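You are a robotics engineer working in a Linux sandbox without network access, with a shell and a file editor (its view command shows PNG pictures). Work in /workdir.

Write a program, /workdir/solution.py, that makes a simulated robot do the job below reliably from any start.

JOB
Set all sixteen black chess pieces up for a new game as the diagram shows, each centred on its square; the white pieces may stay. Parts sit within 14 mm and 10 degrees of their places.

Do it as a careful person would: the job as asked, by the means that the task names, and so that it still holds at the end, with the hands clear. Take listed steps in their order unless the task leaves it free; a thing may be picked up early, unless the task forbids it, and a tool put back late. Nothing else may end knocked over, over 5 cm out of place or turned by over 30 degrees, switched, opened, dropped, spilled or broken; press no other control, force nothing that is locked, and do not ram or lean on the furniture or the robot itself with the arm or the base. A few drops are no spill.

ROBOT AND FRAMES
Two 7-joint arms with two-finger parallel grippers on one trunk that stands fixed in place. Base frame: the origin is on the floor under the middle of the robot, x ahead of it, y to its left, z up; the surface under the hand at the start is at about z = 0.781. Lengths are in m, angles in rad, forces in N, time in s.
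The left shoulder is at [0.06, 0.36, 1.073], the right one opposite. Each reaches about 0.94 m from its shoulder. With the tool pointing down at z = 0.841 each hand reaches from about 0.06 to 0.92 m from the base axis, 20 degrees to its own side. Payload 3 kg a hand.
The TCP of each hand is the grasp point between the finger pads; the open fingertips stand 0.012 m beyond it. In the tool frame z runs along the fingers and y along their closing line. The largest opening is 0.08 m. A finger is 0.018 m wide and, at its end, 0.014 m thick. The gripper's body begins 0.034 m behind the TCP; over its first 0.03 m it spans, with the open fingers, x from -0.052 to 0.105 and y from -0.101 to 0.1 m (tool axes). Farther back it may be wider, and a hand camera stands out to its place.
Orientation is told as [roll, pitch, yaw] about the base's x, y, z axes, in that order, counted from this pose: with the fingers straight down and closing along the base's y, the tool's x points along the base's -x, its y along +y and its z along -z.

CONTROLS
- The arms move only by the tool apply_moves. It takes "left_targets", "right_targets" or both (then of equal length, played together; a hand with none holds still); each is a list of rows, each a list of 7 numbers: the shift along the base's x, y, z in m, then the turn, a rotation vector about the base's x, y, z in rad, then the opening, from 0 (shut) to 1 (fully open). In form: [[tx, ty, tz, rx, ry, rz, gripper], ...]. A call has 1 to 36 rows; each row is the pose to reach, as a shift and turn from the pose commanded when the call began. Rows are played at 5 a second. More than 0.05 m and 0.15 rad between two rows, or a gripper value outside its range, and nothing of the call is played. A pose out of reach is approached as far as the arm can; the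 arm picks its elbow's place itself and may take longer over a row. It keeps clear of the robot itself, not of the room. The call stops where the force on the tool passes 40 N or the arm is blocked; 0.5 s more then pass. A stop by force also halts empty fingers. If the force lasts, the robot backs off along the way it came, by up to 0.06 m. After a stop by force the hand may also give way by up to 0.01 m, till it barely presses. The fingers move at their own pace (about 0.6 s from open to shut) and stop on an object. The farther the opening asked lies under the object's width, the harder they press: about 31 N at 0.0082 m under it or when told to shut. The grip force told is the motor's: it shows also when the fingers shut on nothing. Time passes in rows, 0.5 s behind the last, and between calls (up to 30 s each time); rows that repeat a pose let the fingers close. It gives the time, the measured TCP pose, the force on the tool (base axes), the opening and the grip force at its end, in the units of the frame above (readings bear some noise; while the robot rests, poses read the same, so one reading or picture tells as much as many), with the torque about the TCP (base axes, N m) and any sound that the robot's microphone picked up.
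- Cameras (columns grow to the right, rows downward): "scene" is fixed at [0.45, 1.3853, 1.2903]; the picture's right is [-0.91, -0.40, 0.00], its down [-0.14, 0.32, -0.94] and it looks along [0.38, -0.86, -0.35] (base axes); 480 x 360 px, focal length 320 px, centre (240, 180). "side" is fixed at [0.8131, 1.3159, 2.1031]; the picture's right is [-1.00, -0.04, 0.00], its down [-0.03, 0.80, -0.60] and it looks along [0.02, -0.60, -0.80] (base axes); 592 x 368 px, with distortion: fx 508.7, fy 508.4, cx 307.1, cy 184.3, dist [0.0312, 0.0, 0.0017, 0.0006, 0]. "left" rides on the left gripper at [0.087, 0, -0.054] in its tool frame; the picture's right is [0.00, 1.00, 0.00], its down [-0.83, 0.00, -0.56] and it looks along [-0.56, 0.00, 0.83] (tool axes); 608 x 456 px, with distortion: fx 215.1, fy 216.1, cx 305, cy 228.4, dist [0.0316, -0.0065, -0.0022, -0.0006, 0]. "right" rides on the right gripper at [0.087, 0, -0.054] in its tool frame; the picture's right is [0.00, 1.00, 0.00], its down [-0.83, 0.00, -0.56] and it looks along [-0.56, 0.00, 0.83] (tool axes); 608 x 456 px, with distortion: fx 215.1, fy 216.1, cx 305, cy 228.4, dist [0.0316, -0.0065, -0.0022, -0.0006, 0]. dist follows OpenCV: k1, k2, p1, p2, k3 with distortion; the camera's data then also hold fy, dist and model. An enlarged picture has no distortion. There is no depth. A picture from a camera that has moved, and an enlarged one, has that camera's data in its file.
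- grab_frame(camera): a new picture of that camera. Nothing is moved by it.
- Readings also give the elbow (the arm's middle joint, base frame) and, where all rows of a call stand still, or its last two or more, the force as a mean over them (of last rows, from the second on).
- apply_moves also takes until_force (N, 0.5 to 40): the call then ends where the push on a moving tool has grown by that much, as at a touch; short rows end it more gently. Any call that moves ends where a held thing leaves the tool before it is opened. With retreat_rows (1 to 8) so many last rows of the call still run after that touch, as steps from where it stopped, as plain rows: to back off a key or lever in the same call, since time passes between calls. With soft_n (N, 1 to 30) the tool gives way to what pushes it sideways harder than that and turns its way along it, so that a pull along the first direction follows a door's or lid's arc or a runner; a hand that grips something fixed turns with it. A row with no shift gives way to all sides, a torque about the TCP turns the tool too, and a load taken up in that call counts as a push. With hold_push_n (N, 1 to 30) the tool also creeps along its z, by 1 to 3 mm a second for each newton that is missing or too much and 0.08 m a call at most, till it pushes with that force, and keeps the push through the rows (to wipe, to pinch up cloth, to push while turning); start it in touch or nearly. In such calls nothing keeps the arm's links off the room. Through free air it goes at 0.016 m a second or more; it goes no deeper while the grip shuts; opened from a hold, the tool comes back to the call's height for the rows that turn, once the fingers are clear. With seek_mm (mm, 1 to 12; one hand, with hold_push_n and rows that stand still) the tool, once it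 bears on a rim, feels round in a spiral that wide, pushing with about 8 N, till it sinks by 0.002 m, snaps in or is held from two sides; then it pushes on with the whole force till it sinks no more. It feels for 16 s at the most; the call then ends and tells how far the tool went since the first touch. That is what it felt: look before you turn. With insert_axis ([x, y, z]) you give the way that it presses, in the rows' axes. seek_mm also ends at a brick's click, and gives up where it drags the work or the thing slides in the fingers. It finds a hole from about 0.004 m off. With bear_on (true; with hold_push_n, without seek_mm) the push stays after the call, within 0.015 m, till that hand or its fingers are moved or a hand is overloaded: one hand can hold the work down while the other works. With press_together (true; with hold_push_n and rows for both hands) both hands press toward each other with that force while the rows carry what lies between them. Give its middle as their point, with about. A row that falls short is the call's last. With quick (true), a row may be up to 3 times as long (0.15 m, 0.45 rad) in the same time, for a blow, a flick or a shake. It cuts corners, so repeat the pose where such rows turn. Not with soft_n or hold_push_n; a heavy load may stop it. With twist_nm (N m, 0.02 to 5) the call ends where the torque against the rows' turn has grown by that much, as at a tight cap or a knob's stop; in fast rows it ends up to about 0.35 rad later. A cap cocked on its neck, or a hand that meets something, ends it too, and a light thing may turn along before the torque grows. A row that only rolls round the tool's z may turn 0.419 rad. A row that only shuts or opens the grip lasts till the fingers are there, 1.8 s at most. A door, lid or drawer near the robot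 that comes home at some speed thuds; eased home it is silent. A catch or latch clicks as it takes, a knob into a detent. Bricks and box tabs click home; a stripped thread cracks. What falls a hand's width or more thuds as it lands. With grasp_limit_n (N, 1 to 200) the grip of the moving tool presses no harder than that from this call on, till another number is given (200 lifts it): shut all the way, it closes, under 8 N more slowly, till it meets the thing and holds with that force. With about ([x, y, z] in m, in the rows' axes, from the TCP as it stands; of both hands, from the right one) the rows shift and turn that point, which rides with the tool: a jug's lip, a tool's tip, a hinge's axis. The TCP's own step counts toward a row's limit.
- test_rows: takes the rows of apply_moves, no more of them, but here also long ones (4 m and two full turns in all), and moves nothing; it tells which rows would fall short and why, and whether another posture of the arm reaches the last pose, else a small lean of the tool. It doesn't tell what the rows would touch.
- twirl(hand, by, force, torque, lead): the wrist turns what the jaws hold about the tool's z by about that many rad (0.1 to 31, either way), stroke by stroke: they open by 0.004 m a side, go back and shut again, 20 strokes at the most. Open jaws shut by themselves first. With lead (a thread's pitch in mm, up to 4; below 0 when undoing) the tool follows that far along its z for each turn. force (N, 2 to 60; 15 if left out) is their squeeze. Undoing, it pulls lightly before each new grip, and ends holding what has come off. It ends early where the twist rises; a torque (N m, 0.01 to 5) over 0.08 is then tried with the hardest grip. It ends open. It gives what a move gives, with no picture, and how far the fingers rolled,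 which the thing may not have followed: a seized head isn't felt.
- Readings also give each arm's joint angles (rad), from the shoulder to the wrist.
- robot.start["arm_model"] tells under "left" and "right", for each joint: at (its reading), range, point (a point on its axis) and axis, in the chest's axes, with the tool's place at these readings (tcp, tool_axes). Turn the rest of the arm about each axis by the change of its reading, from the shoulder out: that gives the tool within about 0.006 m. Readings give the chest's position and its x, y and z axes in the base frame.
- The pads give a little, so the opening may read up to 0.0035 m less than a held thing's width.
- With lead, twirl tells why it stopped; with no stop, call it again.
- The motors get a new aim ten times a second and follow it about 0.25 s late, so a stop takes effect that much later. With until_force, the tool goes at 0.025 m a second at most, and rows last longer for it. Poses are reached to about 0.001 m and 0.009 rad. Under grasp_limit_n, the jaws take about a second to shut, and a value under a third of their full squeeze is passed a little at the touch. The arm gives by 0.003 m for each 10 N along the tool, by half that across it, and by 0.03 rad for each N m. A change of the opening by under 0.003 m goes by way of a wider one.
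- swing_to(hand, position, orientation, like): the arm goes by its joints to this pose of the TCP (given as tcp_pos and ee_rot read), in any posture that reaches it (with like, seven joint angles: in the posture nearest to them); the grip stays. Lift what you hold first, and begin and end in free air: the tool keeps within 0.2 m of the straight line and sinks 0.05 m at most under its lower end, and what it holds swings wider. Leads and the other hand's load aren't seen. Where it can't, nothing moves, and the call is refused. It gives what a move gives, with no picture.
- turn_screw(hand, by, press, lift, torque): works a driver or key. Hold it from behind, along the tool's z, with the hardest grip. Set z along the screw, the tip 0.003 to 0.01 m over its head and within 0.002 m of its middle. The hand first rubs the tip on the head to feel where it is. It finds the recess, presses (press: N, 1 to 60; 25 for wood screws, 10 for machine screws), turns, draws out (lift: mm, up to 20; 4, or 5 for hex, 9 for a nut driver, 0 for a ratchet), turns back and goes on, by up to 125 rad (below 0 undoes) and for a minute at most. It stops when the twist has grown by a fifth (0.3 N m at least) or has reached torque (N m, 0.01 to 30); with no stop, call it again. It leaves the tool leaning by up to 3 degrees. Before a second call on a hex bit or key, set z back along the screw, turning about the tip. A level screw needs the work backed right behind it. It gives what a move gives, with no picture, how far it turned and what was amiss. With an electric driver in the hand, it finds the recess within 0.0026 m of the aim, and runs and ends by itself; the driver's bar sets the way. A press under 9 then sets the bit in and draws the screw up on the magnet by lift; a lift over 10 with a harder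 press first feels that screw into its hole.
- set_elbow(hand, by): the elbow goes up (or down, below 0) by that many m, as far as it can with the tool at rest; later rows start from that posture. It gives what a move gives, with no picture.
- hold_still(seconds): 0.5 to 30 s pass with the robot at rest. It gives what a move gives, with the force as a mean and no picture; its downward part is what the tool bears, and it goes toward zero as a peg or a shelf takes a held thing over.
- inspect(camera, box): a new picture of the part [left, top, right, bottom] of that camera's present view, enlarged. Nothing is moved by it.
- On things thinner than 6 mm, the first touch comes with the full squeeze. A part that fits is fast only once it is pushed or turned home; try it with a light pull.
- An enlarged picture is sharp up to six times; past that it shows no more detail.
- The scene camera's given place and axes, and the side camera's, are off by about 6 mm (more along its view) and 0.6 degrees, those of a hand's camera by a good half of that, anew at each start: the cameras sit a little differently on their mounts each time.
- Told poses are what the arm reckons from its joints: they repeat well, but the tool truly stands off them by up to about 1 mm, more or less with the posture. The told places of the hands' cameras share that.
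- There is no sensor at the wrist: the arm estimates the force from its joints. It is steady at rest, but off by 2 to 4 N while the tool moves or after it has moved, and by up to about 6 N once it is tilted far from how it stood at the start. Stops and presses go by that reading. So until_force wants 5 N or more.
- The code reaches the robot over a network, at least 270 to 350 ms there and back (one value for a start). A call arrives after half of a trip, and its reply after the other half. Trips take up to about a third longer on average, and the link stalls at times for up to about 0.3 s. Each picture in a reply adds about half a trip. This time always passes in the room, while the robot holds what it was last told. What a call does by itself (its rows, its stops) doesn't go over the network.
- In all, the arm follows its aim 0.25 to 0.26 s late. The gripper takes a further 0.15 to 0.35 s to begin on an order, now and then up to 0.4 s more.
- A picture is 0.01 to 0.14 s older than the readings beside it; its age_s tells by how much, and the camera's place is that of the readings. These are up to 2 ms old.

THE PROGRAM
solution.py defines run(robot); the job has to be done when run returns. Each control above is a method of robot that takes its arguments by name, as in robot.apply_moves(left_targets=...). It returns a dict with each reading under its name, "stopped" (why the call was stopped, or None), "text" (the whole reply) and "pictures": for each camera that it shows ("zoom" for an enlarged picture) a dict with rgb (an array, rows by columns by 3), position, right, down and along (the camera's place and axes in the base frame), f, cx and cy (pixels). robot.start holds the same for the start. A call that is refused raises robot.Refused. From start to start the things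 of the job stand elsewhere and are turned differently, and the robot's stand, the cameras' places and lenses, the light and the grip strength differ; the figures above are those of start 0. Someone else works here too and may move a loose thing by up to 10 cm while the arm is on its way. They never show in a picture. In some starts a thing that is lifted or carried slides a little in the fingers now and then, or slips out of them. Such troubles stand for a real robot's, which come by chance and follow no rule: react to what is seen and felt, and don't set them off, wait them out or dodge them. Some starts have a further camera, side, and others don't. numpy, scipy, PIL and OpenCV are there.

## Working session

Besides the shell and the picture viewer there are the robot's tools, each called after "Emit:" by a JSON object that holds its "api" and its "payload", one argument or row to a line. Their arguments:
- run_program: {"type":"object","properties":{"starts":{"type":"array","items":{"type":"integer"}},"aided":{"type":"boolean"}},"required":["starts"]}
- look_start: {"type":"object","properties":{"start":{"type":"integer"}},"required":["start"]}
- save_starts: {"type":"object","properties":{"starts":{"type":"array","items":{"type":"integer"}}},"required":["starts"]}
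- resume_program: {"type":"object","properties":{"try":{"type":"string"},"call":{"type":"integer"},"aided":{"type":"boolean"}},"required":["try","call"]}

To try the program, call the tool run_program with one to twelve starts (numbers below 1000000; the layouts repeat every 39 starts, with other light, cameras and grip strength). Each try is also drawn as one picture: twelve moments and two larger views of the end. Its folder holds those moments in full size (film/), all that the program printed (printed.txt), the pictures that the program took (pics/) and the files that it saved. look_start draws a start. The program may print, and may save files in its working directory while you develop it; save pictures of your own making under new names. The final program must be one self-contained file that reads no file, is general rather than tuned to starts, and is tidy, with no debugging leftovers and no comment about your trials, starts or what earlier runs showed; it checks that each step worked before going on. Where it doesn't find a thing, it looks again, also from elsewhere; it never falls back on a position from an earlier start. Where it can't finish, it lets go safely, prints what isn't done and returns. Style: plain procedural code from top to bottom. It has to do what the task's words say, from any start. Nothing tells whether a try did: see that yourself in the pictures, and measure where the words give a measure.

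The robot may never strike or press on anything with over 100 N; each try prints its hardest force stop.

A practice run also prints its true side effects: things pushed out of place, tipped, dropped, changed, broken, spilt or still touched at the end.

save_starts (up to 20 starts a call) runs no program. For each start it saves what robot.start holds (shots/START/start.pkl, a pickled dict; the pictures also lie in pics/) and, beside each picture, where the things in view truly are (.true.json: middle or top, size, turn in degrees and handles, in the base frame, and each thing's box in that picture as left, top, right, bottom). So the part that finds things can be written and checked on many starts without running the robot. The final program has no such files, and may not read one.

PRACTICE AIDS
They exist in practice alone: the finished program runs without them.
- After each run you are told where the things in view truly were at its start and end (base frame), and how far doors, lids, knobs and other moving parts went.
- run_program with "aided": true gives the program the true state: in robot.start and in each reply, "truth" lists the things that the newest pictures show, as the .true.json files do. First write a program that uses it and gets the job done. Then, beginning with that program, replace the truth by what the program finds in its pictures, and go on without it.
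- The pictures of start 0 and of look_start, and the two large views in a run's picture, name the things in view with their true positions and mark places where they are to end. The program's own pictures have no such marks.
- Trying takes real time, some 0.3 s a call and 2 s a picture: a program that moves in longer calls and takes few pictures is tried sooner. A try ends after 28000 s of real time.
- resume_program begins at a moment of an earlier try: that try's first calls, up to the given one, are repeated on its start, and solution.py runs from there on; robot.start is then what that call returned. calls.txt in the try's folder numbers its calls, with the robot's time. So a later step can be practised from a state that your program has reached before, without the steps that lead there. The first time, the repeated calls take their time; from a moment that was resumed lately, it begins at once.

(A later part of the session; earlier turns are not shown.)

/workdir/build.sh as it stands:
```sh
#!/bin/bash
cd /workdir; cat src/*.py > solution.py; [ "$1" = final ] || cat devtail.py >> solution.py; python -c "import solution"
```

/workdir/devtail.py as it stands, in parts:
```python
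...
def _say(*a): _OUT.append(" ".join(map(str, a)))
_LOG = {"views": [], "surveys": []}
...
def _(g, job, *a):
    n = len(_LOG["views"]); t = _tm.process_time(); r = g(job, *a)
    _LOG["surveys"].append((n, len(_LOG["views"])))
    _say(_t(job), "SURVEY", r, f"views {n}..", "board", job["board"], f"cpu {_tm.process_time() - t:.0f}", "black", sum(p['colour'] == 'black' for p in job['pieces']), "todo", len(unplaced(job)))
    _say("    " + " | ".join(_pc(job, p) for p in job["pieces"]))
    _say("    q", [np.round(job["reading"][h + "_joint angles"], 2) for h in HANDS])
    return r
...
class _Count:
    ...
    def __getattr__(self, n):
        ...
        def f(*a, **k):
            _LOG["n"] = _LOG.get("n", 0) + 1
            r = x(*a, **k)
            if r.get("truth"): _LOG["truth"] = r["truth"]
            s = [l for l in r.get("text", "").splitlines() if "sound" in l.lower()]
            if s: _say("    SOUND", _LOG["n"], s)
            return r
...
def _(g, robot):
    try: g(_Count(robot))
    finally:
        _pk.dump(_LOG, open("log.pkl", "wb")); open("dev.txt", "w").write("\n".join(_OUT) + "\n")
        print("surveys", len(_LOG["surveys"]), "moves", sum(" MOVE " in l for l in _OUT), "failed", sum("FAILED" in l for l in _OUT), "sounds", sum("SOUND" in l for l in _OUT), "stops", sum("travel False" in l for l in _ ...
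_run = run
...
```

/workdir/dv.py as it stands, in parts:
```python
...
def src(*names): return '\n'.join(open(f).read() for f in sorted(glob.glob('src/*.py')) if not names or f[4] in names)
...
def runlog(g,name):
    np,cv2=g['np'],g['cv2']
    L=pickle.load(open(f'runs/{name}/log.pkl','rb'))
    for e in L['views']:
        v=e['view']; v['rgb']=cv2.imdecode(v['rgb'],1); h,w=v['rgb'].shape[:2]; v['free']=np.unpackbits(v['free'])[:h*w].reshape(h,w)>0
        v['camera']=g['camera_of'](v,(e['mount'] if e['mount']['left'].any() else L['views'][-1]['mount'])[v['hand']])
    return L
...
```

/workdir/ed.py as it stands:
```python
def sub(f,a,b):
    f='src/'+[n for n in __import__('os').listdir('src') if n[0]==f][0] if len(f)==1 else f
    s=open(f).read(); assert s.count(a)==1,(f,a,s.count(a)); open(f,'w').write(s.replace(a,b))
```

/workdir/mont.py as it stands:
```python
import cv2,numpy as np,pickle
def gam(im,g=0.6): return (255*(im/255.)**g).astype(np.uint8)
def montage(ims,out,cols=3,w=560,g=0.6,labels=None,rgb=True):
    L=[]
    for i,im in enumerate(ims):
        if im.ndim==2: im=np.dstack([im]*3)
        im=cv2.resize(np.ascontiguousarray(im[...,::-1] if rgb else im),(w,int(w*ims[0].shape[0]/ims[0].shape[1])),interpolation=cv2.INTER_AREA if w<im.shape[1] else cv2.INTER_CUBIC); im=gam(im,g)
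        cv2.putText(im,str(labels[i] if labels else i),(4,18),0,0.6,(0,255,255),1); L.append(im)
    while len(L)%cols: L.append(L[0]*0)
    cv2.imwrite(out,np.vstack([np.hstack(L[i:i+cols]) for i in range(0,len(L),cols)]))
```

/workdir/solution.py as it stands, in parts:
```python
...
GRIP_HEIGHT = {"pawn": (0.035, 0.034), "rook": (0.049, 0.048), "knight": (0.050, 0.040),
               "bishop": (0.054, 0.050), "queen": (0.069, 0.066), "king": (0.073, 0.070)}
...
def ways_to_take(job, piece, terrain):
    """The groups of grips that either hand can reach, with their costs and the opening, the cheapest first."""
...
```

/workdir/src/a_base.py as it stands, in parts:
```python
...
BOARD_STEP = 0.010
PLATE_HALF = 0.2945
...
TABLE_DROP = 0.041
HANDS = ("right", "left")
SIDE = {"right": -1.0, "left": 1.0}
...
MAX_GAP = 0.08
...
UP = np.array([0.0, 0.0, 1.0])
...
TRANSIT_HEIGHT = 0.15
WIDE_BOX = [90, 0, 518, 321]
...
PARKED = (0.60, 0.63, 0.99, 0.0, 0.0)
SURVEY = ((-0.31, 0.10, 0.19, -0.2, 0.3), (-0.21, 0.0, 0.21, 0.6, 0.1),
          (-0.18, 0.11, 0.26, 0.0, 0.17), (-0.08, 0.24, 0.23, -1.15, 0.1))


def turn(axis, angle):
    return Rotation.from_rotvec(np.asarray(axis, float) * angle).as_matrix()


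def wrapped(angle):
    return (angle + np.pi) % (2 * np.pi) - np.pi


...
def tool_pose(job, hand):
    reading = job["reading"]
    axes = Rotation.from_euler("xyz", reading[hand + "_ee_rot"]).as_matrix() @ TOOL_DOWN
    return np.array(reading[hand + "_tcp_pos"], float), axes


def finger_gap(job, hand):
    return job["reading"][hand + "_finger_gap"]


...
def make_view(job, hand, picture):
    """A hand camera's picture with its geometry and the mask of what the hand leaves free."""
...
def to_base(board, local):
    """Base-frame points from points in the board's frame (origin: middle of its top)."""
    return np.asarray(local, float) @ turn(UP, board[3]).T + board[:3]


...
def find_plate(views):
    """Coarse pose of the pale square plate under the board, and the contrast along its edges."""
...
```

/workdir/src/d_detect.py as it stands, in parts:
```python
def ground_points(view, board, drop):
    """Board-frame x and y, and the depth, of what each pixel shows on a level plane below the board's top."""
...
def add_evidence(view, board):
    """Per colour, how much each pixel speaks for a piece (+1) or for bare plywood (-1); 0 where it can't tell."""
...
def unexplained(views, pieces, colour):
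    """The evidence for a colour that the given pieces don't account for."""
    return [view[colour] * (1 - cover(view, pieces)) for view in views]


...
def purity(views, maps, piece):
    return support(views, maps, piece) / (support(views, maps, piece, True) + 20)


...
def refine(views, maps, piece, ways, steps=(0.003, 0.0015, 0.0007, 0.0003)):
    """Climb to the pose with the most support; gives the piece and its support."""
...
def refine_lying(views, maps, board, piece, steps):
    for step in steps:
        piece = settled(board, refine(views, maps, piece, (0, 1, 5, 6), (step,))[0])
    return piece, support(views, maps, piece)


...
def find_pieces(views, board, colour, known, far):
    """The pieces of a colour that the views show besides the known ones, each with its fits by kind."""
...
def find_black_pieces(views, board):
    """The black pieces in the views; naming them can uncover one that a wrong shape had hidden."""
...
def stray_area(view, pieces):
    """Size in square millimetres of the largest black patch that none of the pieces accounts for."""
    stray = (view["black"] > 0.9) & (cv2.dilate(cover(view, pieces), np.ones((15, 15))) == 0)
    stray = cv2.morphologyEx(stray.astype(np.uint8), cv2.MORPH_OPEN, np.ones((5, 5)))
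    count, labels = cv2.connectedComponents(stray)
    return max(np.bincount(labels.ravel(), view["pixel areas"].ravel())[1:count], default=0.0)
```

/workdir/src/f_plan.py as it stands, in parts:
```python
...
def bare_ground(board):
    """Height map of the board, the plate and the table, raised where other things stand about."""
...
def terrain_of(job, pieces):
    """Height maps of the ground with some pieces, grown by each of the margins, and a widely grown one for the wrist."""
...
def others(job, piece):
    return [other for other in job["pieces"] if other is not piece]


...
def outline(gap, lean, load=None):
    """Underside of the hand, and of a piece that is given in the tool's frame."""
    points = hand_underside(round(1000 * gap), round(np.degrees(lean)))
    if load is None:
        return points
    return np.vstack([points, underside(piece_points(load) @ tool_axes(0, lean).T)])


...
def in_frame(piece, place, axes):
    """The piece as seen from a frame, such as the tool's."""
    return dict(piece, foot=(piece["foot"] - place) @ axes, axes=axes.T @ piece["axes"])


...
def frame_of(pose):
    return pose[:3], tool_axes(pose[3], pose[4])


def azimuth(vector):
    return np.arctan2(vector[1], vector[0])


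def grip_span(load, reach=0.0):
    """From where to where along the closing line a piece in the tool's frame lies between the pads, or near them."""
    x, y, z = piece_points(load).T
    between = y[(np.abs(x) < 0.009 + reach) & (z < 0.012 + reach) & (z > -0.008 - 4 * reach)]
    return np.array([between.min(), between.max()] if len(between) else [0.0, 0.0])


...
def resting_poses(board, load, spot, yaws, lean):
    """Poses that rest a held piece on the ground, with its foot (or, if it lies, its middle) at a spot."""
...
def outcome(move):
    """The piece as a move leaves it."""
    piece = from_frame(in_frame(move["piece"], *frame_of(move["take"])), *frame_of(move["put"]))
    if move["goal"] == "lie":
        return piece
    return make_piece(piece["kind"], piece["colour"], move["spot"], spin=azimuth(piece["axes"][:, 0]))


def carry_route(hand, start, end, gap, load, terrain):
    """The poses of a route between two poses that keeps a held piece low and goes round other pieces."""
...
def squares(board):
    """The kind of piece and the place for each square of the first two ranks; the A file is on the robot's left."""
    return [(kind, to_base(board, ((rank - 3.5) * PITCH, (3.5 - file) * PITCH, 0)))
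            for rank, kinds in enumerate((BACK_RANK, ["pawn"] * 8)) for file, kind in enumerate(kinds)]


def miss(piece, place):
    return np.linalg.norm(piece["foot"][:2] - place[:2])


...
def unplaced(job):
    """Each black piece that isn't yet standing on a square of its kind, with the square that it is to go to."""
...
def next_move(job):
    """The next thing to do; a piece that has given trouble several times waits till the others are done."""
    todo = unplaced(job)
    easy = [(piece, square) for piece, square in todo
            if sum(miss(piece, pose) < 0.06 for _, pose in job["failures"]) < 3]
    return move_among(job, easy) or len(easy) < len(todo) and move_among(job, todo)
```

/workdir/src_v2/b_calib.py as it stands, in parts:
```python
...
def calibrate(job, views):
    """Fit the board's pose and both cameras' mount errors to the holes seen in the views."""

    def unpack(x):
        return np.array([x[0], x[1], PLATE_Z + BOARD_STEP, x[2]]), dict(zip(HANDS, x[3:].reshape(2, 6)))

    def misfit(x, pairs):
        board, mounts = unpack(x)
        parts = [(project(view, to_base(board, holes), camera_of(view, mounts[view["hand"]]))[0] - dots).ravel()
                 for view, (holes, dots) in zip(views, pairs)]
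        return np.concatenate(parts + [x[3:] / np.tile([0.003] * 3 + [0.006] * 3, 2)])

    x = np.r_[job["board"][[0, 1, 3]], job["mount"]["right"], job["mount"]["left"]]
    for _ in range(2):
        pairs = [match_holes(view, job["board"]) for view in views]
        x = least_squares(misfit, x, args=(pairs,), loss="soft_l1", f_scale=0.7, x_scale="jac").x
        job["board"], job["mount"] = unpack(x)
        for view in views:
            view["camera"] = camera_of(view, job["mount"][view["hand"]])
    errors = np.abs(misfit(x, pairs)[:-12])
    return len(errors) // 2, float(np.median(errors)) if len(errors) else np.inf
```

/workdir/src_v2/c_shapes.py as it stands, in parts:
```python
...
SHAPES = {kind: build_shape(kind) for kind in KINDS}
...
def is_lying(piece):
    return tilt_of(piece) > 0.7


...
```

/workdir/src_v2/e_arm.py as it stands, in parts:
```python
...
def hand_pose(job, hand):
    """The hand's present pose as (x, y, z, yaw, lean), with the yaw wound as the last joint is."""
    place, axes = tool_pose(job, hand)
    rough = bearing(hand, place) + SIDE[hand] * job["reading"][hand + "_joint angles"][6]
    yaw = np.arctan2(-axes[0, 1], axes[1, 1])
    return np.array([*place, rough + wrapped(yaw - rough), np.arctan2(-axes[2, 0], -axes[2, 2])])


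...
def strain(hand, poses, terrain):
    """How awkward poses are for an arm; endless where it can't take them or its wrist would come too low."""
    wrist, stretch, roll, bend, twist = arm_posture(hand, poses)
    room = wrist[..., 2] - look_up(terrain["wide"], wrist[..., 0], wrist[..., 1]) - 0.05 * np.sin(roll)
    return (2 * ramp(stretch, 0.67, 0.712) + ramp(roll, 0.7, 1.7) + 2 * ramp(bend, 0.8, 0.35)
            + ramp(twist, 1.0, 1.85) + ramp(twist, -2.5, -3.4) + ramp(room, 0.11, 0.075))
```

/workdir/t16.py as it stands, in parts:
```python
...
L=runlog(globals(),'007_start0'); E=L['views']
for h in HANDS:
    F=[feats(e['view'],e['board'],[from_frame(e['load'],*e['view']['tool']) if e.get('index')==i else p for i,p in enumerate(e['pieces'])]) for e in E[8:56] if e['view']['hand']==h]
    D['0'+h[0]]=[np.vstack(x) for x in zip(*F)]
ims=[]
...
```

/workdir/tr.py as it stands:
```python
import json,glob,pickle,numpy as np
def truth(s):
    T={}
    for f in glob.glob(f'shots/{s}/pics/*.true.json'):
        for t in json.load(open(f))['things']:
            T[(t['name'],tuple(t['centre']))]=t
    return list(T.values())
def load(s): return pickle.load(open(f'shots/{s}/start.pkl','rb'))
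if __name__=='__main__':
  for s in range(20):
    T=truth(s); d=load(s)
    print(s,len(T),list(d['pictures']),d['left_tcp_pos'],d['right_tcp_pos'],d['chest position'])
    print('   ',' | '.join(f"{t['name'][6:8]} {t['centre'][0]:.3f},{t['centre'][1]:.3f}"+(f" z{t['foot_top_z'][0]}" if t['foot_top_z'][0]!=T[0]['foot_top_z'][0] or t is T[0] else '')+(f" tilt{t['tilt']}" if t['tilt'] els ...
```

```bash
cd /workdir && cat > src/g_act.py <<'E'


def command(job, name, **arguments):
    """Give the robot an order and keep its readings; tells whether it was carried out to its end."""
    try:
        job["reading"] = getattr(job["robot"], name)(**arguments)
    except job["robot"].Refused as refusal:
        print(f"{name} was refused: {refusal}")
        return False
    return not job["reading"]["stopped"]


def arrived(job, hand, pose, tolerance):
    error = hand_pose(job, hand) - pose
    return np.linalg.norm(error[:3]) < tolerance and np.linalg.norm(error[3:]) < 6 * tolerance


def travel(job, hand, poses, gap, steps=0.04):
    """Go straight from pose to pose, by so many metres a row; tells whether the hand got there unstopped."""
    path, last = [], hand_pose(job, hand)
    for pose, step in zip(poses, np.broadcast_to(steps, len(poses))):
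        change = pose - last
        count = int(max(1, np.ceil(np.linalg.norm(change[:3]) / step), np.ceil(np.linalg.norm(change[3:]) / 0.12)))
        path += [last + change * share for share in np.arange(1, count + 1) / count] + [pose]
        last = pose
    del path[-1]
    while path:
        start = hand_pose(job, hand)
        place, axes = tool_pose(job, hand)
        part = list(itertools.takewhile(lambda pose: np.abs(pose - start)[3:].sum() < 1.7, path[:36])) or path[:1]
        path = path[len(part):]
        rows = [[*(pose[:3] - place), *Rotation.from_matrix(frame_of(pose)[1] @ axes.T).as_rotvec(), gap / MAX_GAP]
                for pose in part]
        if not command(job, "apply_moves", **{hand + "_targets": np.array(rows).tolist()}):
            return False
        if not arrived(job, hand, part[-1], 0.015):
            return False
    return True


def set_gap(job, hand, gap):
    return command(job, "apply_moves", **{hand + "_targets": [[0, 0, 0, 0, 0, 0, gap / MAX_GAP]]})


def at_height(pose, z):
    return np.array([pose[0], pose[1], z, pose[3], pose[4]])


def transit(job, hand, goal, gap):
    """Go to a pose above the pieces, changing the lean where on the way the arm finds that easiest."""
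    start = hand_pose(job, hand)
    safe = job["board"][2] + TRANSIT_HEIGHT
    first, last = at_height(start, max(start[2], safe)), at_height(goal, max(goal[2], safe))
    middles = [np.append(first[:4] + share * (last[:4] - first[:4]), lean)
               for share in (0.5, 0.0, 1.0) for lean in ((first[4] + last[4]) / 2, first[4], last[4], 0.0)]
    terrain = {"wide": job["ground"]}
    worst = [np.minimum(strain(hand, np.vstack([np.linspace(first, middle, 12), np.linspace(middle, last, 12)]),
                               terrain), 40).max() for middle in middles]
    best = int(np.argmin(np.array(worst) + 0.5 * (np.arange(len(worst)) > 0)))
    poses = [first] * bool(first[2] > start[2] + 0.002) + [middles[best]] * (best > 0) + [last]
    return travel(job, hand, poses + [goal] * bool(last[2] > goal[2]), gap)


def mirrored(pose, hand):
    return np.array(pose) * (1, SIDE[hand], 1, SIDE[hand], 1)


def park(job, hand):
    """Bring a hand to rest beside the board; tells whether it is there."""
    pose = mirrored(PARKED, hand)
    return arrived(job, hand, pose, 0.02) or any(transit(job, hand, pose, 0.04) for _ in range(2))


def make_room_for(job, hand):
    job["working"] = hand
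    return all(park(job, other) for other in HANDS if other != hand)


def find_board(job):
    """Find the board in the first pictures, or else in new ones from other places; tells whether it was found."""
    views = [make_view(job, hand, job["robot"].start["pictures"][hand]) for hand in HANDS]
    for pose in (*LOOKOUTS, None):
        contrast, board = find_plate(views)
        if contrast > 0.15:
            job["board"], job["ground"] = board, bare_ground(board)
            return True
        views = []
        for hand in HANDS if pose else ():
            travel(job, hand, [mirrored(pose, hand)], MAX_GAP)
            views.append(make_view(job, hand, job["robot"].grab_frame(camera=hand)["pictures"][hand]))
    return False


def take_view(job, hand):
    return make_view(job, hand, job["robot"].inspect(camera=hand, box=WIDE_BOX)["pictures"]["zoom"])


def look(job, hand):
    view = take_view(job, hand)
    add_evidence(view, job["board"])
    return view


def tour(job, poses):
    """Views by both hands from poses about the board, which shift a little after each round that got nowhere."""
    views = []
    shift = np.array([*SURVEY_SHIFTS[job["idle"] % len(SURVEY_SHIFTS)], 0, 0])
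    for hand in sorted(HANDS, key=lambda hand: hand != job["working"]):
        if not make_room_for(job, hand):
            continue
        command(job, "set_elbow", hand=hand, by=0.15)
        for pose in poses:
            pose = mirrored(pose + shift, hand)
            pose = np.array([*to_base(job["board"], pose[:3]), pose[3] + job["board"][3], pose[4]])
            transit(job, hand, pose, MAX_GAP)
            views.append(take_view(job, hand))
    return views


def survey(job):
    """Look at the whole board from both sides and find all pieces afresh; tells whether the board was seen well."""
    views = tour(job, SURVEY)
    job["pieces"] = []
    if not views:
        return False
    if not calibrate(job, views):
        contrast, board = find_plate(views)
        if contrast > 0.15:
            job["board"] = board
        return False
    board = job["board"]
    for view in views:
        add_evidence(view, board)
    black = find_black_pieces(views, board)
    job["pieces"] = black + [piece for piece, _ in find_pieces(views, board, "white", black, 0.165)]
    job["ground"] = bare_ground(board)
    return True


def hover_pose(job, pose, gap):
    """The pose straight above, with all of the hand higher than the tallest piece."""
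    return at_height(pose, job["board"][2] + SHAPES["king"]["height"] + 0.012 - outline(gap, pose[4])[:, 2].min())


def viewing_pose(job, pose, gap):
    """A pose above another from which the hand's camera sees what is below it."""
    return hover_pose(job, np.append(pose[:4], np.clip(pose[4], *np.radians([-20, 20]))), gap)


def confirm(job, hand, piece):
    """Bring a piece's pose up to date from a close look; tells whether all in that view is as it should be."""
    view = look(job, hand)
    maps = unexplained([view], others(job, piece), piece["colour"])
    if is_lying(piece):
        seen, _ = refine_lying([view], maps, job["board"], piece, (0.003, 0.0015, 0.0007, 0.0003))
    else:
        seen, _ = refine([view], maps, piece, (0, 1))
    if purity([view], maps, seen) < 0.2 or miss(seen, piece["foot"]) > 0.015:
        return False
    piece.update(seen)
    return job["idle"] > 0 or stray_area(view, job["pieces"]) < 150


def follow(take, before, piece):
    """A grip planned for a piece's earlier pose, moved along to its present one."""
    axis = 2 if is_lying(piece) else 0
    swing = wrapped(azimuth(piece["axes"][:, axis]) - azimuth(before["axes"][:, axis]))
    place = piece["foot"] + turn(UP, swing) @ (take[:3] - before["foot"])
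    return np.array([place[0], place[1], take[2], take[3] + swing, take[4]])


def let_go(job, hand, gap):
    """Open the fingers where they are and rise clear of the pieces; tells whether that was done."""
    opened = any(set_gap(job, hand, gap) for _ in range(2))
    pose = hand_pose(job, hand)
    return opened and travel(job, hand, [at_height(pose, max(pose[2], hover_pose(job, pose, gap)[2]))], gap, 0.025)


def pick_up(job, move, take):
    """Come down over the piece and grip it; gives the piece in the tool's frame, or None."""
    hand, opening = move["hand"], move["opening"]
    approach = [hover_pose(job, take, opening), at_height(take, take[2] + 0.01), take]
    if not travel(job, hand, approach, opening, (0.03, 0.02, 0.005)) or not arrived(job, hand, take, 0.004):
        return None
    load = in_frame(move["piece"], *tool_pose(job, hand))
    span = grip_span(load)
    load["foot"][1] -= span.mean()
    gripped = set_gap(job, hand, 0.0) and abs(finger_gap(job, hand) + 0.001 - np.ptp(span)) < 0.3 * np.ptp(span)
    return load if gripped else None


def carry(job, move, load, end):
    """Carry the held piece to a pose and set it down there; tells whether that went without a stop or a slip."""
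    hand, terrain = move["hand"], terrain_of(job, others(job, move["piece"]))
    route, _ = carry_route(hand, hand_pose(job, hand), end, move["opening"], load, terrain)
    steps = (0.02, 0.025, 0.025, 0.025, 0.02, 0.004)
    return travel(job, hand, [*route, at_height(end, end[2] + 0.008), end], 0.0, steps)


def carry_out(job, move):
    """Do one move, checking each step; tells whether the known places of the pieces still hold."""
    hand, piece, opening = move["hand"], move["piece"], move["opening"]
    before = dict(piece)
    if not (make_room_for(job, hand) and transit(job, hand, viewing_pose(job, move["take"], opening), opening)
            and confirm(job, hand, piece)):
        job["failures"].append((hand, move["take"]))
        return False
    take = follow(move["take"], before, piece)
    if np.linalg.norm(take[:3] - move["take"][:3]) > 0.004 or abs(take[3] - move["take"][3]) > 0.2:
        return True
    load = pick_up(job, move, take)
    if load is None:
        job["failures"].append((hand, move["take"]))
        let_go(job, hand, opening)
        return False
    put = resting_poses(job["board"], load, move["spot"], move["put"][3], move["put"][4])
    if not carry(job, move, load, put):
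        if finger_gap(job, hand) > 0.004 and np.linalg.norm((hand_pose(job, hand) - put)[:2]) > 0.01:
            job["failures"] += [(hand, move["take"]), (hand, move["put"])]
            carry(job, move, load, take)
        let_go(job, hand, opening)
        return False
    job["moves"] += 1
    piece.update(outcome(dict(move, take=take, put=put)))
    if not let_go(job, hand, opening):
        return False
    if abs(put[4]) > 0.4 and not travel(job, hand, [viewing_pose(job, put, opening)], opening):
        return False
    return confirm(job, hand, piece)


def left_to_do(job):
    """In words, what keeps the job from being done, as far as the pieces are known."""
    missing = 16 - sum(piece["colour"] == "black" for piece in job["pieces"])
    return ([f"{missing} of the black pieces could not be found"] * (missing > 0)
            + [f"a {piece['colour']} {piece['kind']} is not set on its place" for piece, _ in unplaced(job)])


def set_up_pieces(job):
    """Survey and move pieces by turns, till a survey shows the job done or several rounds in a row get nowhere."""
    for _ in range(MAX_ROUNDS):
        moves_before = job["moves"]
        if survey(job) and not left_to_do(job):
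            return
        for _ in range(30):
            move = next_move(job)
            if not move or not carry_out(job, move):
                break
        job["idle"] = job["idle"] + 1 if job["moves"] == moves_before else 0
        if job["idle"] >= MAX_IDLE_ROUNDS:
            break
    survey(job)


def run(robot):
    job = {"robot": robot, "reading": robot.start, "mount": {hand: np.zeros(6) for hand in HANDS},
           "pieces": [], "failures": [], "working": "right", "moves": 0, "idle": 0}
    if not find_board(job):
        print("Not done: the board could not be found, so no piece was moved.")
        return
    set_up_pieces(job)
    undone = left_to_do(job) + [f"the {hand} hand is not parked" for hand in HANDS if not park(job, hand)]
    print("Not done: " + "; ".join(undone) + "." if undone else "All sixteen black pieces stand on their squares.")
E
python - <<'E'
from ed import sub
sub('b','''    errors = np.abs(misfit(x, pairs)[:-12])
    return len(errors) // 2, float(np.median(errors)) if len(errors) else np.inf''','''    errors = np.abs(misfit(x, pairs)[:-12])
    return len(errors) >= 300 and np.median(errors) < 0.8''')
sub('b','''to the holes seen in the views."""''','''to the holes in the views; tells whether they fit well."""''')
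sub('a','''          (-0.18, 0.11, 0.26, 0.0, 0.17), (-0.08, 0.24, 0.23, -1.15, 0.1))
''','''          (-0.18, 0.11, 0.26, 0.0, 0.17), (-0.08, 0.24, 0.23, -1.15, 0.1))
SURVEY_SHIFTS = ((0.0, 0.0, 0.0), (-0.02, 0.04, 0.02), (0.01, -0.04, -0.01))
LOOKOUTS = ((0.52, 0.22, 1.12, 0.0, 0.3), (0.62, 0.30, 1.10, -0.4, 0.2))
MAX_ROUNDS, MAX_IDLE_ROUNDS = 25, 6
''')
sub('devtail.py','''_say("    q", [np.round(job["reading"][h + "_joint angles"], 2) for h in HANDS])''','''_say("    q", [np.round(job["reading"][h + "_joint angles"], 2) for h in HANDS])''')
sub('devtail.py','''            if r.get("truth")''','''            for h in HANDS:
                if h + "_elbow" in r: _LOG["elbow"] = min(_LOG.get("elbow", 9), r[h + "_elbow"][2]); _LOG["flip"] = _LOG.get("flip", 0) + (abs(r[h + "_joint angles"][0]) > 1.8)
            if r.get("truth")''')
sub('devtail.py','''"stops", sum("travel False" in l for l in _OUT))''','''"stops", sum("travel False" in l for l in _OUT), "elbow", _LOG.get("elbow"), "flip", _LOG.get("flip"))''')
E
./build.sh; grep -n "PARKED\|SURVEY" src/a_base.py
```

```text
38:PARKED = (0.60, 0.63, 0.99, 0.0, 0.0)
39:SURVEY = ((-0.31, 0.10, 0.19, -0.2, 0.3), (-0.21, 0.0, 0.21, 0.6, 0.1),
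41:SURVEY_SHIFTS = ((0.0, 0.0, 0.0), (-0.02, 0.04, 0.02), (0.01, -0.04, -0.01))
```

```bash
cd /workdir && cat > exp_table.py <<'E'

def set_up_pieces(job):
    survey(job); b = job["board"]; robot = job["robot"]
    make_room_for(job, "right")
    p = np.array([*to_base(b, (-0.36, -0.2, 0.03)), 0, 0]); transit(job, "right", p, 0.0)
    command(job, "apply_moves", right_targets=[[0, 0, -0.01 * k, 0, 0, 0, 0] for k in range(1, 10)], until_force=8)
    _say("TOUCH", job["reading"]["right_tcp_pos"], job["reading"]["right_force"], job["reading"]["stopped"])
    table = job["reading"]["right_tcp_pos"][2] - 0.012
    travel(job, "right", [p], 0.03)
    for kind, spot in (("pawn", (-0.36, -0.14)), ("bishop", (-0.345, 0.10)), ("rook", (-0.17, -0.335)), ("pawn", (-0.2, 0.325))):
        hand = "right" if spot[1] < 0 else "left"; best = None
        for piece in job["pieces"]:
            if piece["colour"] == "black" and piece["kind"] == kind and not is_lying(piece):
                W = [w for w in ways_to_take(job, piece, terrain_of(job, others(job, piece))) if w["hand"] == hand and abs(w["poses"][0, 4]) < 0.01]
                if W and (best is None or W[0]["costs"].min() < best[1]["costs"].min()): best = piece, W[0]
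        if not best: continue
        piece, w = best; take = w["poses"][np.argmin(w["costs"])]; make_room_for(job, hand)
        transit(job, hand, viewing_pose(job, take, w["opening"]), w["opening"])
        load = pick_up(job, dict(hand=hand, opening=w["opening"], piece=piece), take)
        job["pieces"] = others(job, piece)
        travel(job, hand, [at_height(take, 0.95)], 0.0)
        q = np.array([*to_base(b, (*spot, 0))[:2], table + GRIP_HEIGHT[kind][0] + 0.012, 0, 0.6 * (-1 if spot[0] < -0.3 else 1)])
        if spot[0] < -0.3: q[3], q[4] = -SIDE[hand] * 1.3, 0.55
        transit(job, hand, q, 0.0); let_go(job, hand, 0.04)
    survey(job)
    n = len(_LOG["views"])
    tour(job, ((-0.44, 0.04, 0.15, -0.3, 0.0), (-0.42, 0.22, 0.15, -0.3, 0.0), (-0.30, 0.33, 0.17, -0.3, 0.0), (-0.12, 0.34, 0.17, 0.0, 0.0), (-0.33, 0.1, 0.17, 0.0, -0.2)))
    _LOG["surveys"].append((n, len(_LOG["views"])))
E
cat src/*.py exp_table.py devtail.py > solution.py; python -c "import solution"
```

```text
(no output)
```

Emit:
{"api": "run_program", "payload": {
  "starts": [0,6,11],
  "aided": true
}}

```text
start 0: the program ran to its end; ended at 214 s after 101 calls; force stops 0; side effects: clock rocker was changed; picture: runs/011_start0/film.png
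truly, at the start (base frame, m): black rook middle [0.772, 0.142, 0.818], turned -150.0 degrees; black knight middle [0.78, 0.263, 0.82], turned -155.0 degrees; black bishop middle [0.819, 0.074, 0.824], turned -4.0 degrees; black queen middle [0.823, 0.021, 0.829], turned -63.0 degrees; black king middle [0.595, 0.208, 0.834], turned -42.0 degrees; black bishop middle [0.692, -0.027, 0.824], turned 2.0 degrees; black knight middle [0.704, -0.085, 0.82], turned -8.0 degrees; black rook middle [0.593, 0.013, 0.818], turned -109.0 degrees; black pawn middle [0.73, 0.251, 0.813], turned -86.0 degrees; black pawn middle [0.708, 0.189, 0.813], turned -76.0 degrees; black pawn middle [0.723, 0.142, 0.813], turned -100.0 degrees; black pawn middle [0.703, 0.078, 0.813], turned -77.0 degrees; black pawn middle [0.771, 0.032, 0.813], turned -84.0 degrees; black pawn middle [0.785, -0.15, 0.813], turned -104.0 degrees; black pawn middle [0.761, -0.095, 0.813], turned -88.0 degrees; black pawn middle [0.72, -0.15, 0.813], turned -90.0 degrees
truly, at the end (base frame, m): black rook middle [0.772, 0.142, 0.818], turned -150.0 degrees; black knight middle [0.78, 0.263, 0.82], turned -155.0 degrees; black bishop middle [0.819, 0.074, 0.824], turned -4.0 degrees; black queen middle [0.823, 0.021, 0.829], turned -63.0 degrees; black king middle [0.595, 0.208, 0.834], turned -42.0 degrees; black bishop middle [0.458, 0.091, 0.76], turned 12.0 degrees; black knight middle [0.704, -0.085, 0.82], turned -8.0 degrees; black rook middle [0.619, -0.282, 0.762], turned -92.0 degrees; black pawn middle [0.627, 0.377, 0.772], turned -77.0 degrees; black pawn middle [0.708, 0.189, 0.813], turned -76.0 degrees; black pawn middle [0.723, 0.142, 0.813], turned -100.0 degrees; black pawn middle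 [0.703, 0.078, 0.813], turned -77.0 degrees; black pawn middle [0.771, 0.032, 0.813], turned -84.0 degrees; black pawn middle [0.785, -0.15, 0.813], turned -104.0 degrees; black pawn middle [0.444, -0.073, 0.772], turned -13.0 degrees; black pawn middle [0.72, -0.15, 0.813], turned -90.0 degrees
Not done: 4 of the black pieces could not be found; a black queen is not set on its place; a black bishop is not set on its place; a black rook is not set on its place; a black knight is not set on its place; a black king is not set on its place; a black pawn is not set on its place; a black pawn is not set on its place; a black knight is not set on its place; a black pawn is not set on its place; a black pawn is not set on its place; a black pawn is not set on its place; a black pawn is not set on its place.
surveys 3 moves 0 failed 0 sounds 0 stops 1 elbow 1.1891 flip 5

start 6: the program ran to its end; ended at 203 s after 93 calls; force stops 0; side effects: clock rocker was changed; picture: runs/011_start6/film.png
truly, at the start (base frame, m): black rook middle [0.778, 0.172, 0.818], turned -80.0 degrees; black knight middle [0.789, 0.262, 0.82], turned -107.0 degrees; black bishop middle [0.843, 0.117, 0.824], turned 11.0 degrees; black queen middle [0.839, 0.058, 0.829], turned -87.0 degrees; black king middle [0.611, 0.221, 0.834], turned -89.0 degrees; black bishop middle [0.661, 0.033, 0.824], turned -84.0 degrees; black knight middle [0.694, -0.042, 0.82], turned -163.0 degrees; black rook middle [0.544, 0.043, 0.793], turned -109.0 degrees; black pawn middle [0.697, 0.312, 0.813], turned -156.0 degrees; black pawn middle [0.724, 0.258, 0.813], turned -13.0 degrees; black pawn middle [0.715, 0.185, 0.813], turned 133.0 degrees; black pawn middle [0.714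, 0.127, 0.813], turned -91.0 degrees; black pawn middle [0.78, 0.093, 0.813], turned -98.0 degrees; black pawn middle [0.792, -0.162, 0.791], turned -26.0 degrees; black pawn middle [0.751, -0.041, 0.813], turned 88.0 degrees; black pawn middle [0.693, -0.107, 0.813], turned -159.0 degrees
truly, at the end (base frame, m): black rook middle [0.778, 0.172, 0.818], turned -80.0 degrees; black knight middle [0.789, 0.262, 0.82], turned -107.0 degrees; black bishop middle [0.843, 0.117, 0.824], turned 11.0 degrees; black queen middle [0.839, 0.058, 0.829], turned -87.0 degrees; black king middle [0.611, 0.221, 0.834], turned -89.0 degrees; black bishop middle [0.456, 0.092, 0.76], turned 39.0 degrees; black knight middle [0.694, -0.042, 0.82], turned -163.0 degrees; black rook middle [0.544, 0.043, 0.793], turned -109.0 degrees; black pawn middle [0.697, 0.312, 0.813], turned -156.0 degrees; black pawn middle [0.724, 0.258, 0.813], turned -13.0 degrees; black pawn middle [0.715, 0.185, 0.813], turned 133.0 degrees; black pawn middle [0.629, 0.423, 0.772], turned -16.0 degrees; black pawn middle [0.78, 0.093, 0.813], turned -98.0 degrees; black pawn middle [0.792, -0.162, 0.791], turned -26.0 degrees; black pawn middle [0.446, -0.023, 0.772], turned 163.0 degrees; black pawn middle [0.693, -0.107, 0.813], turned -159.0 degrees
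Not done: 3 of the black pieces could not be found; a black queen is not set on its place; a black bishop is not set on its place; a black king is not set on its place; a black rook is not set on its place; a black knight is not set on its place; a black knight is not set on its place; a black rook is not set on its place; a black pawn is not set on its place; a black pawn is not set on its place; a black pawn is not set on its place; a black pawn is not set on its place; a black pawn is not set on its place; a black pawn is not set on its place.
surveys 3 moves 0 failed 0 sounds 0 stops 0 elbow 1.175 flip 29

start 11: the program ran to its end; ended at 227 s after 101 calls; force stops 0; side effects: clock rocker was changed; picture: runs/011_start11/film.png
truly, at the start (base frame, m): black rook middle [0.767, 0.19, 0.818], turned -84.0 degrees; black knight middle [0.773, 0.289, 0.82], turned -84.0 degrees; black bishop middle [0.817, 0.137, 0.824], turned -176.0 degrees; black queen middle [0.859, 0.088, 0.829], turned -6.0 degrees; black king middle [0.593, 0.25, 0.834], turned 141.0 degrees; black bishop middle [0.665, 0.0, 0.824], turned -86.0 degrees; black knight middle [0.72, -0.039, 0.82], turned -21.0 degrees; black rook middle [0.633, 0.072, 0.818], turned -126.0 degrees; black pawn middle [0.711, 0.3, 0.813], turned -87.0 degrees; black pawn middle [0.737, 0.237, 0.813], turned -81.0 degrees; black pawn middle [0.705, 0.171, 0.813], turned -86.0 degrees; black pawn middle [0.726, 0.124, 0.813], turned -82.0 degrees; black pawn middle [0.798, 0.068, 0.813], turned 58.0 degrees; black pawn middle [0.794, -0.091, 0.813], turned 173.0 degrees; black pawn middle [0.79, -0.035, 0.813], turned -78.0 degrees; black pawn middle [0.688, -0.087, 0.813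], turned -90.0 degrees
truly, at the end (base frame, m): black rook middle [0.767, 0.19, 0.818], turned -84.0 degrees; black knight middle [0.773, 0.289, 0.82], turned -84.0 degrees; black bishop middle [0.817, 0.137, 0.824], turned -176.0 degrees; black queen middle [0.859, 0.088, 0.829], turned -6.0 degrees; black king middle [0.593, 0.25, 0.834], turned 141.0 degrees; black bishop middle [0.462, 0.171, 0.783], turned -142.0 degrees; black knight middle [0.72, -0.039, 0.82], turned -21.0 degrees; black rook middle [0.615, -0.234, 0.762], turned -88.0 degrees; black pawn middle [0.711, 0.3, 0.813], turned -87.0 degrees; black pawn middle [0.737, 0.237, 0.813], turned -81.0 degrees; black pawn middle [0.626, 0.426, 0.772], turned -68.0 degrees; black pawn middle [0.726, 0.124, 0.813], turned -82.0 degrees; black pawn middle [0.798, 0.068, 0.813], turned 58.0 degrees; black pawn middle [0.794, -0.091, 0.813], turned 173.0 degrees; black pawn middle [0.79, -0.035, 0.813], turned -78.0 degrees; black pawn middle [0.445, -0.023, 0.772], turned -63.0 degrees
Not done: 4 of the black pieces could not be found; a black bishop is not set on its place; a black queen is not set on its place; a black rook is not set on its place; a black knight is not set on its place; a black knight is not set on its place; a black king is not set on its place; a black pawn is not set on its place; a black pawn is not set on its place; a black pawn is not set on its place; a black pawn is not set on its place; a black pawn is not set on its place; a black pawn is not set on its place.
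surveys 3 moves 0 failed 0 sounds 0 stops 0 elbow 1.1979 flip 21
```

```bash
cd /workdir && grep -h "TOUCH\|travel\|letgo" runs/011_start*/dev.txt | cut -c1-200; cat > q7.py <<'E'
from dv import *
exec(src('a','b','c','d','e','f'))
L=runlog(globals(),sys.argv[1]); print(L['surveys'])
a=L['surveys'][1][0]
montage([e['view']['rgb'] for e in L['views'][a:]],'v/a.png',cols=5,w=390,labels=list(range(a,40)))
E
python q7.py 011_start0
```

```text
TOUCH [0.4399, -0.1494, 0.7621] [-1.0, 0.2, 1.5] stopped in row 7 (right hand): the force on the tool changed by as much as was asked; the commanded pose now lies on the row's line, as far along as th
    letgo at [-360.0, -140.6, 6.3] [74.7 31.8] gap 13.6 F [-2.3, 0.0, 1.1] q [-0.01  0.44  0.65  2.4   1.9   0.12 -2.65]
[96s #40]     travel False left stopped stopped in row 1 (left hand): the held thing left the tool; the commanded pose is now the measured one at [ 0.455  0.15   0.941 -1.298  0.33 ] goal [ 0.455  0.1
    letgo at [-344.7, 99.3, 150.3] [-74.4  18.9] gap 0.0 F [-1.6, 1.6, 1.0] q [ 0.12 -0.15  0.37  2.66  0.67  0.47 -1.39]
    letgo at [-170.0, -335.3, 20.4] [ 0.2 34.3] gap 17.7 F [0.0, 0.2, -0.4] q [-0.44  0.58  0.46  2.12 -2.18  0.22  2.01]
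    letgo at [-199.3, 325.3, 6.5] [-0.2 34.7] gap 13.3 F [1.3, 3.1, 4.7] q [-0.04  0.57 -0.01  2.5  -0.08 -0.53  0.02]
TOUCH [0.4405, -0.1, 0.7623] [-1.3, -1.1, 1.9] stopped in row 7 (right hand): the force on the tool changed by as much as was asked; the commanded pose now lies on the row's line, as far along as the 
    letgo at [-360.1, -140.1, 6.2] [74.6 31.5] gap 13.9 F [-0.6, -0.9, -0.9] q [-0.34  0.78  1.05  2.51  0.83 -0.33 -1.73]
    letgo at [-344.8, 100.3, 24.8] [-74.8  31.6] gap 13.5 F [0.6, -0.7, -0.7] q [ 0.22  0.22  0.14  2.59  1.59  0.41 -2.47]
    letgo at [-170.1, -333.9, 19.6] [-0.1 34.5] gap 17.8 F [-0.5, 0.7, 0.3] q [-0.37  0.6   0.5   2.12 -2.08  0.3   1.98]
    letgo at [-199.8, 324.7, 7.7] [-0.2 34.5] gap 13.9 F [-0.5, -1.8, 1.4] q [-0.65  0.66  0.59  2.46  0.41 -0.53 -0.7 ]
TOUCH [0.4395, -0.1015, 0.7626] [0.2, -0.7, 2.0] stopped in row 7 (right hand): the force on the tool changed by as much as was asked; the commanded pose now lies on the row's line, as far along as th
    letgo at [-360.2, -138.7, 6.2] [75.1 31.6] gap 13.8 F [0.3, -1.2, -0.5] q [-0.25  0.66  0.81  2.59  0.07 -0.29 -1.02]
    letgo at [-345.2, 100.5, 25.7] [-74.5  31.7] gap 13.4 F [0.3, 0.7, 0.1] q [ 0.23  0.22  0.14  2.59  1.6   0.41 -2.47]
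    letgo at [-198.5, 324.5, 7.3] [ 0.2 34.9] gap 13.8 F [3.2, -0.6, 4.9] q [ 0.21  0.52 -0.24  2.15  2.51  0.16 -2.44]
[(0, 8), (8, 16), (16, 26)]
```

View /workdir/v/a.png

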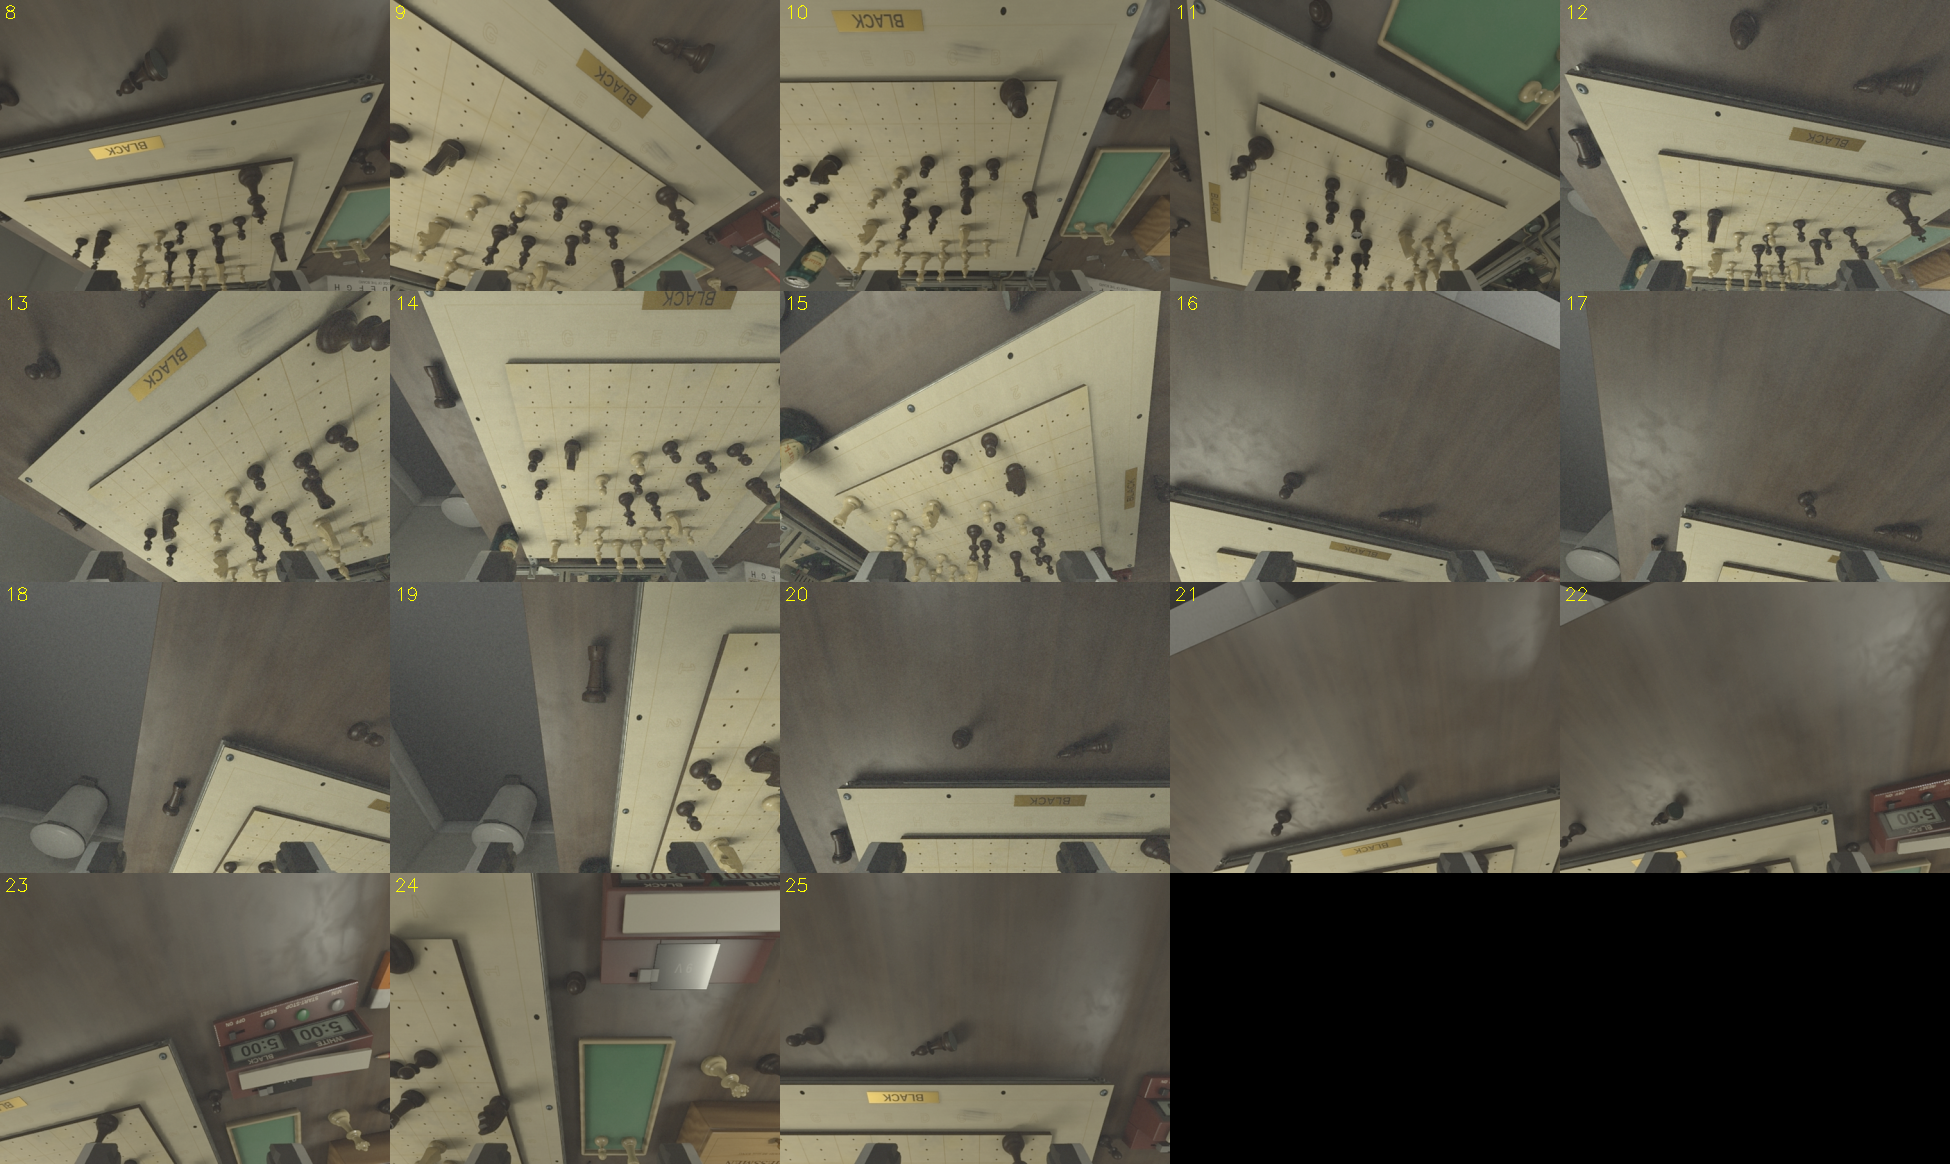

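```bash
cd /workdir && cat > q8.py <<'E'
from dv import *
exec(src('a','b','c','d','e','f'))
ims=[]
for name,idx in (('011_start0',(8,9,12,19,21)),('011_start6',(8,12,13,20,25)),('011_start11',(8,12,14,16,25))):
    L=runlog(globals(),name); R=[];R2=[]
    for i in idx:
        e=L['views'][i]; v=e['view']; b=e['board']
        x,y,_=ground_points(v,b,TABLE_DROP); x2,y2,_=ground_points(v,b,BOARD_STEP)
        table=v['free']&(np.maximum(abs(x),abs(y))>PLATE_HALF+0.008)&(np.maximum(abs(x2),abs(y2))>PLATE_HALF+0.004)
        g=cv2.GaussianBlur(v['rgb'].astype(np.float32),(0,0),1.5); lv=np.log(g.mean(2)+2)
        w=table.astype(np.float32)
        for k in range(3):
            bg=cv2.GaussianBlur(lv*w,(0,0),25)/(cv2.GaussianBlur(w,(0,0),25)+1e-4); w=(table&(lv>bg-0.12)).astype(np.float32)
        d=np.where(table,lv-bg,0)
        R.append(gam(v['rgb'])); R2.append(np.dstack([np.clip(200+d*250,0,255).astype(np.uint8)]*3))
    ims+=R+R2
montage(ims,'v/a.png',cols=5,w=380,g=1)
L=runlog(globals(),'011_start0')
montage([L['views'][i]['view']['rgb'] for i in (23,24)],'v/b.png',cols=2,w=L['views'][23]['view']['rgb'].shape[1]); print(L['views'][23]['view']['rgb'].shape)
E
python q8.py
```

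```text
(454, 608, 3)
```

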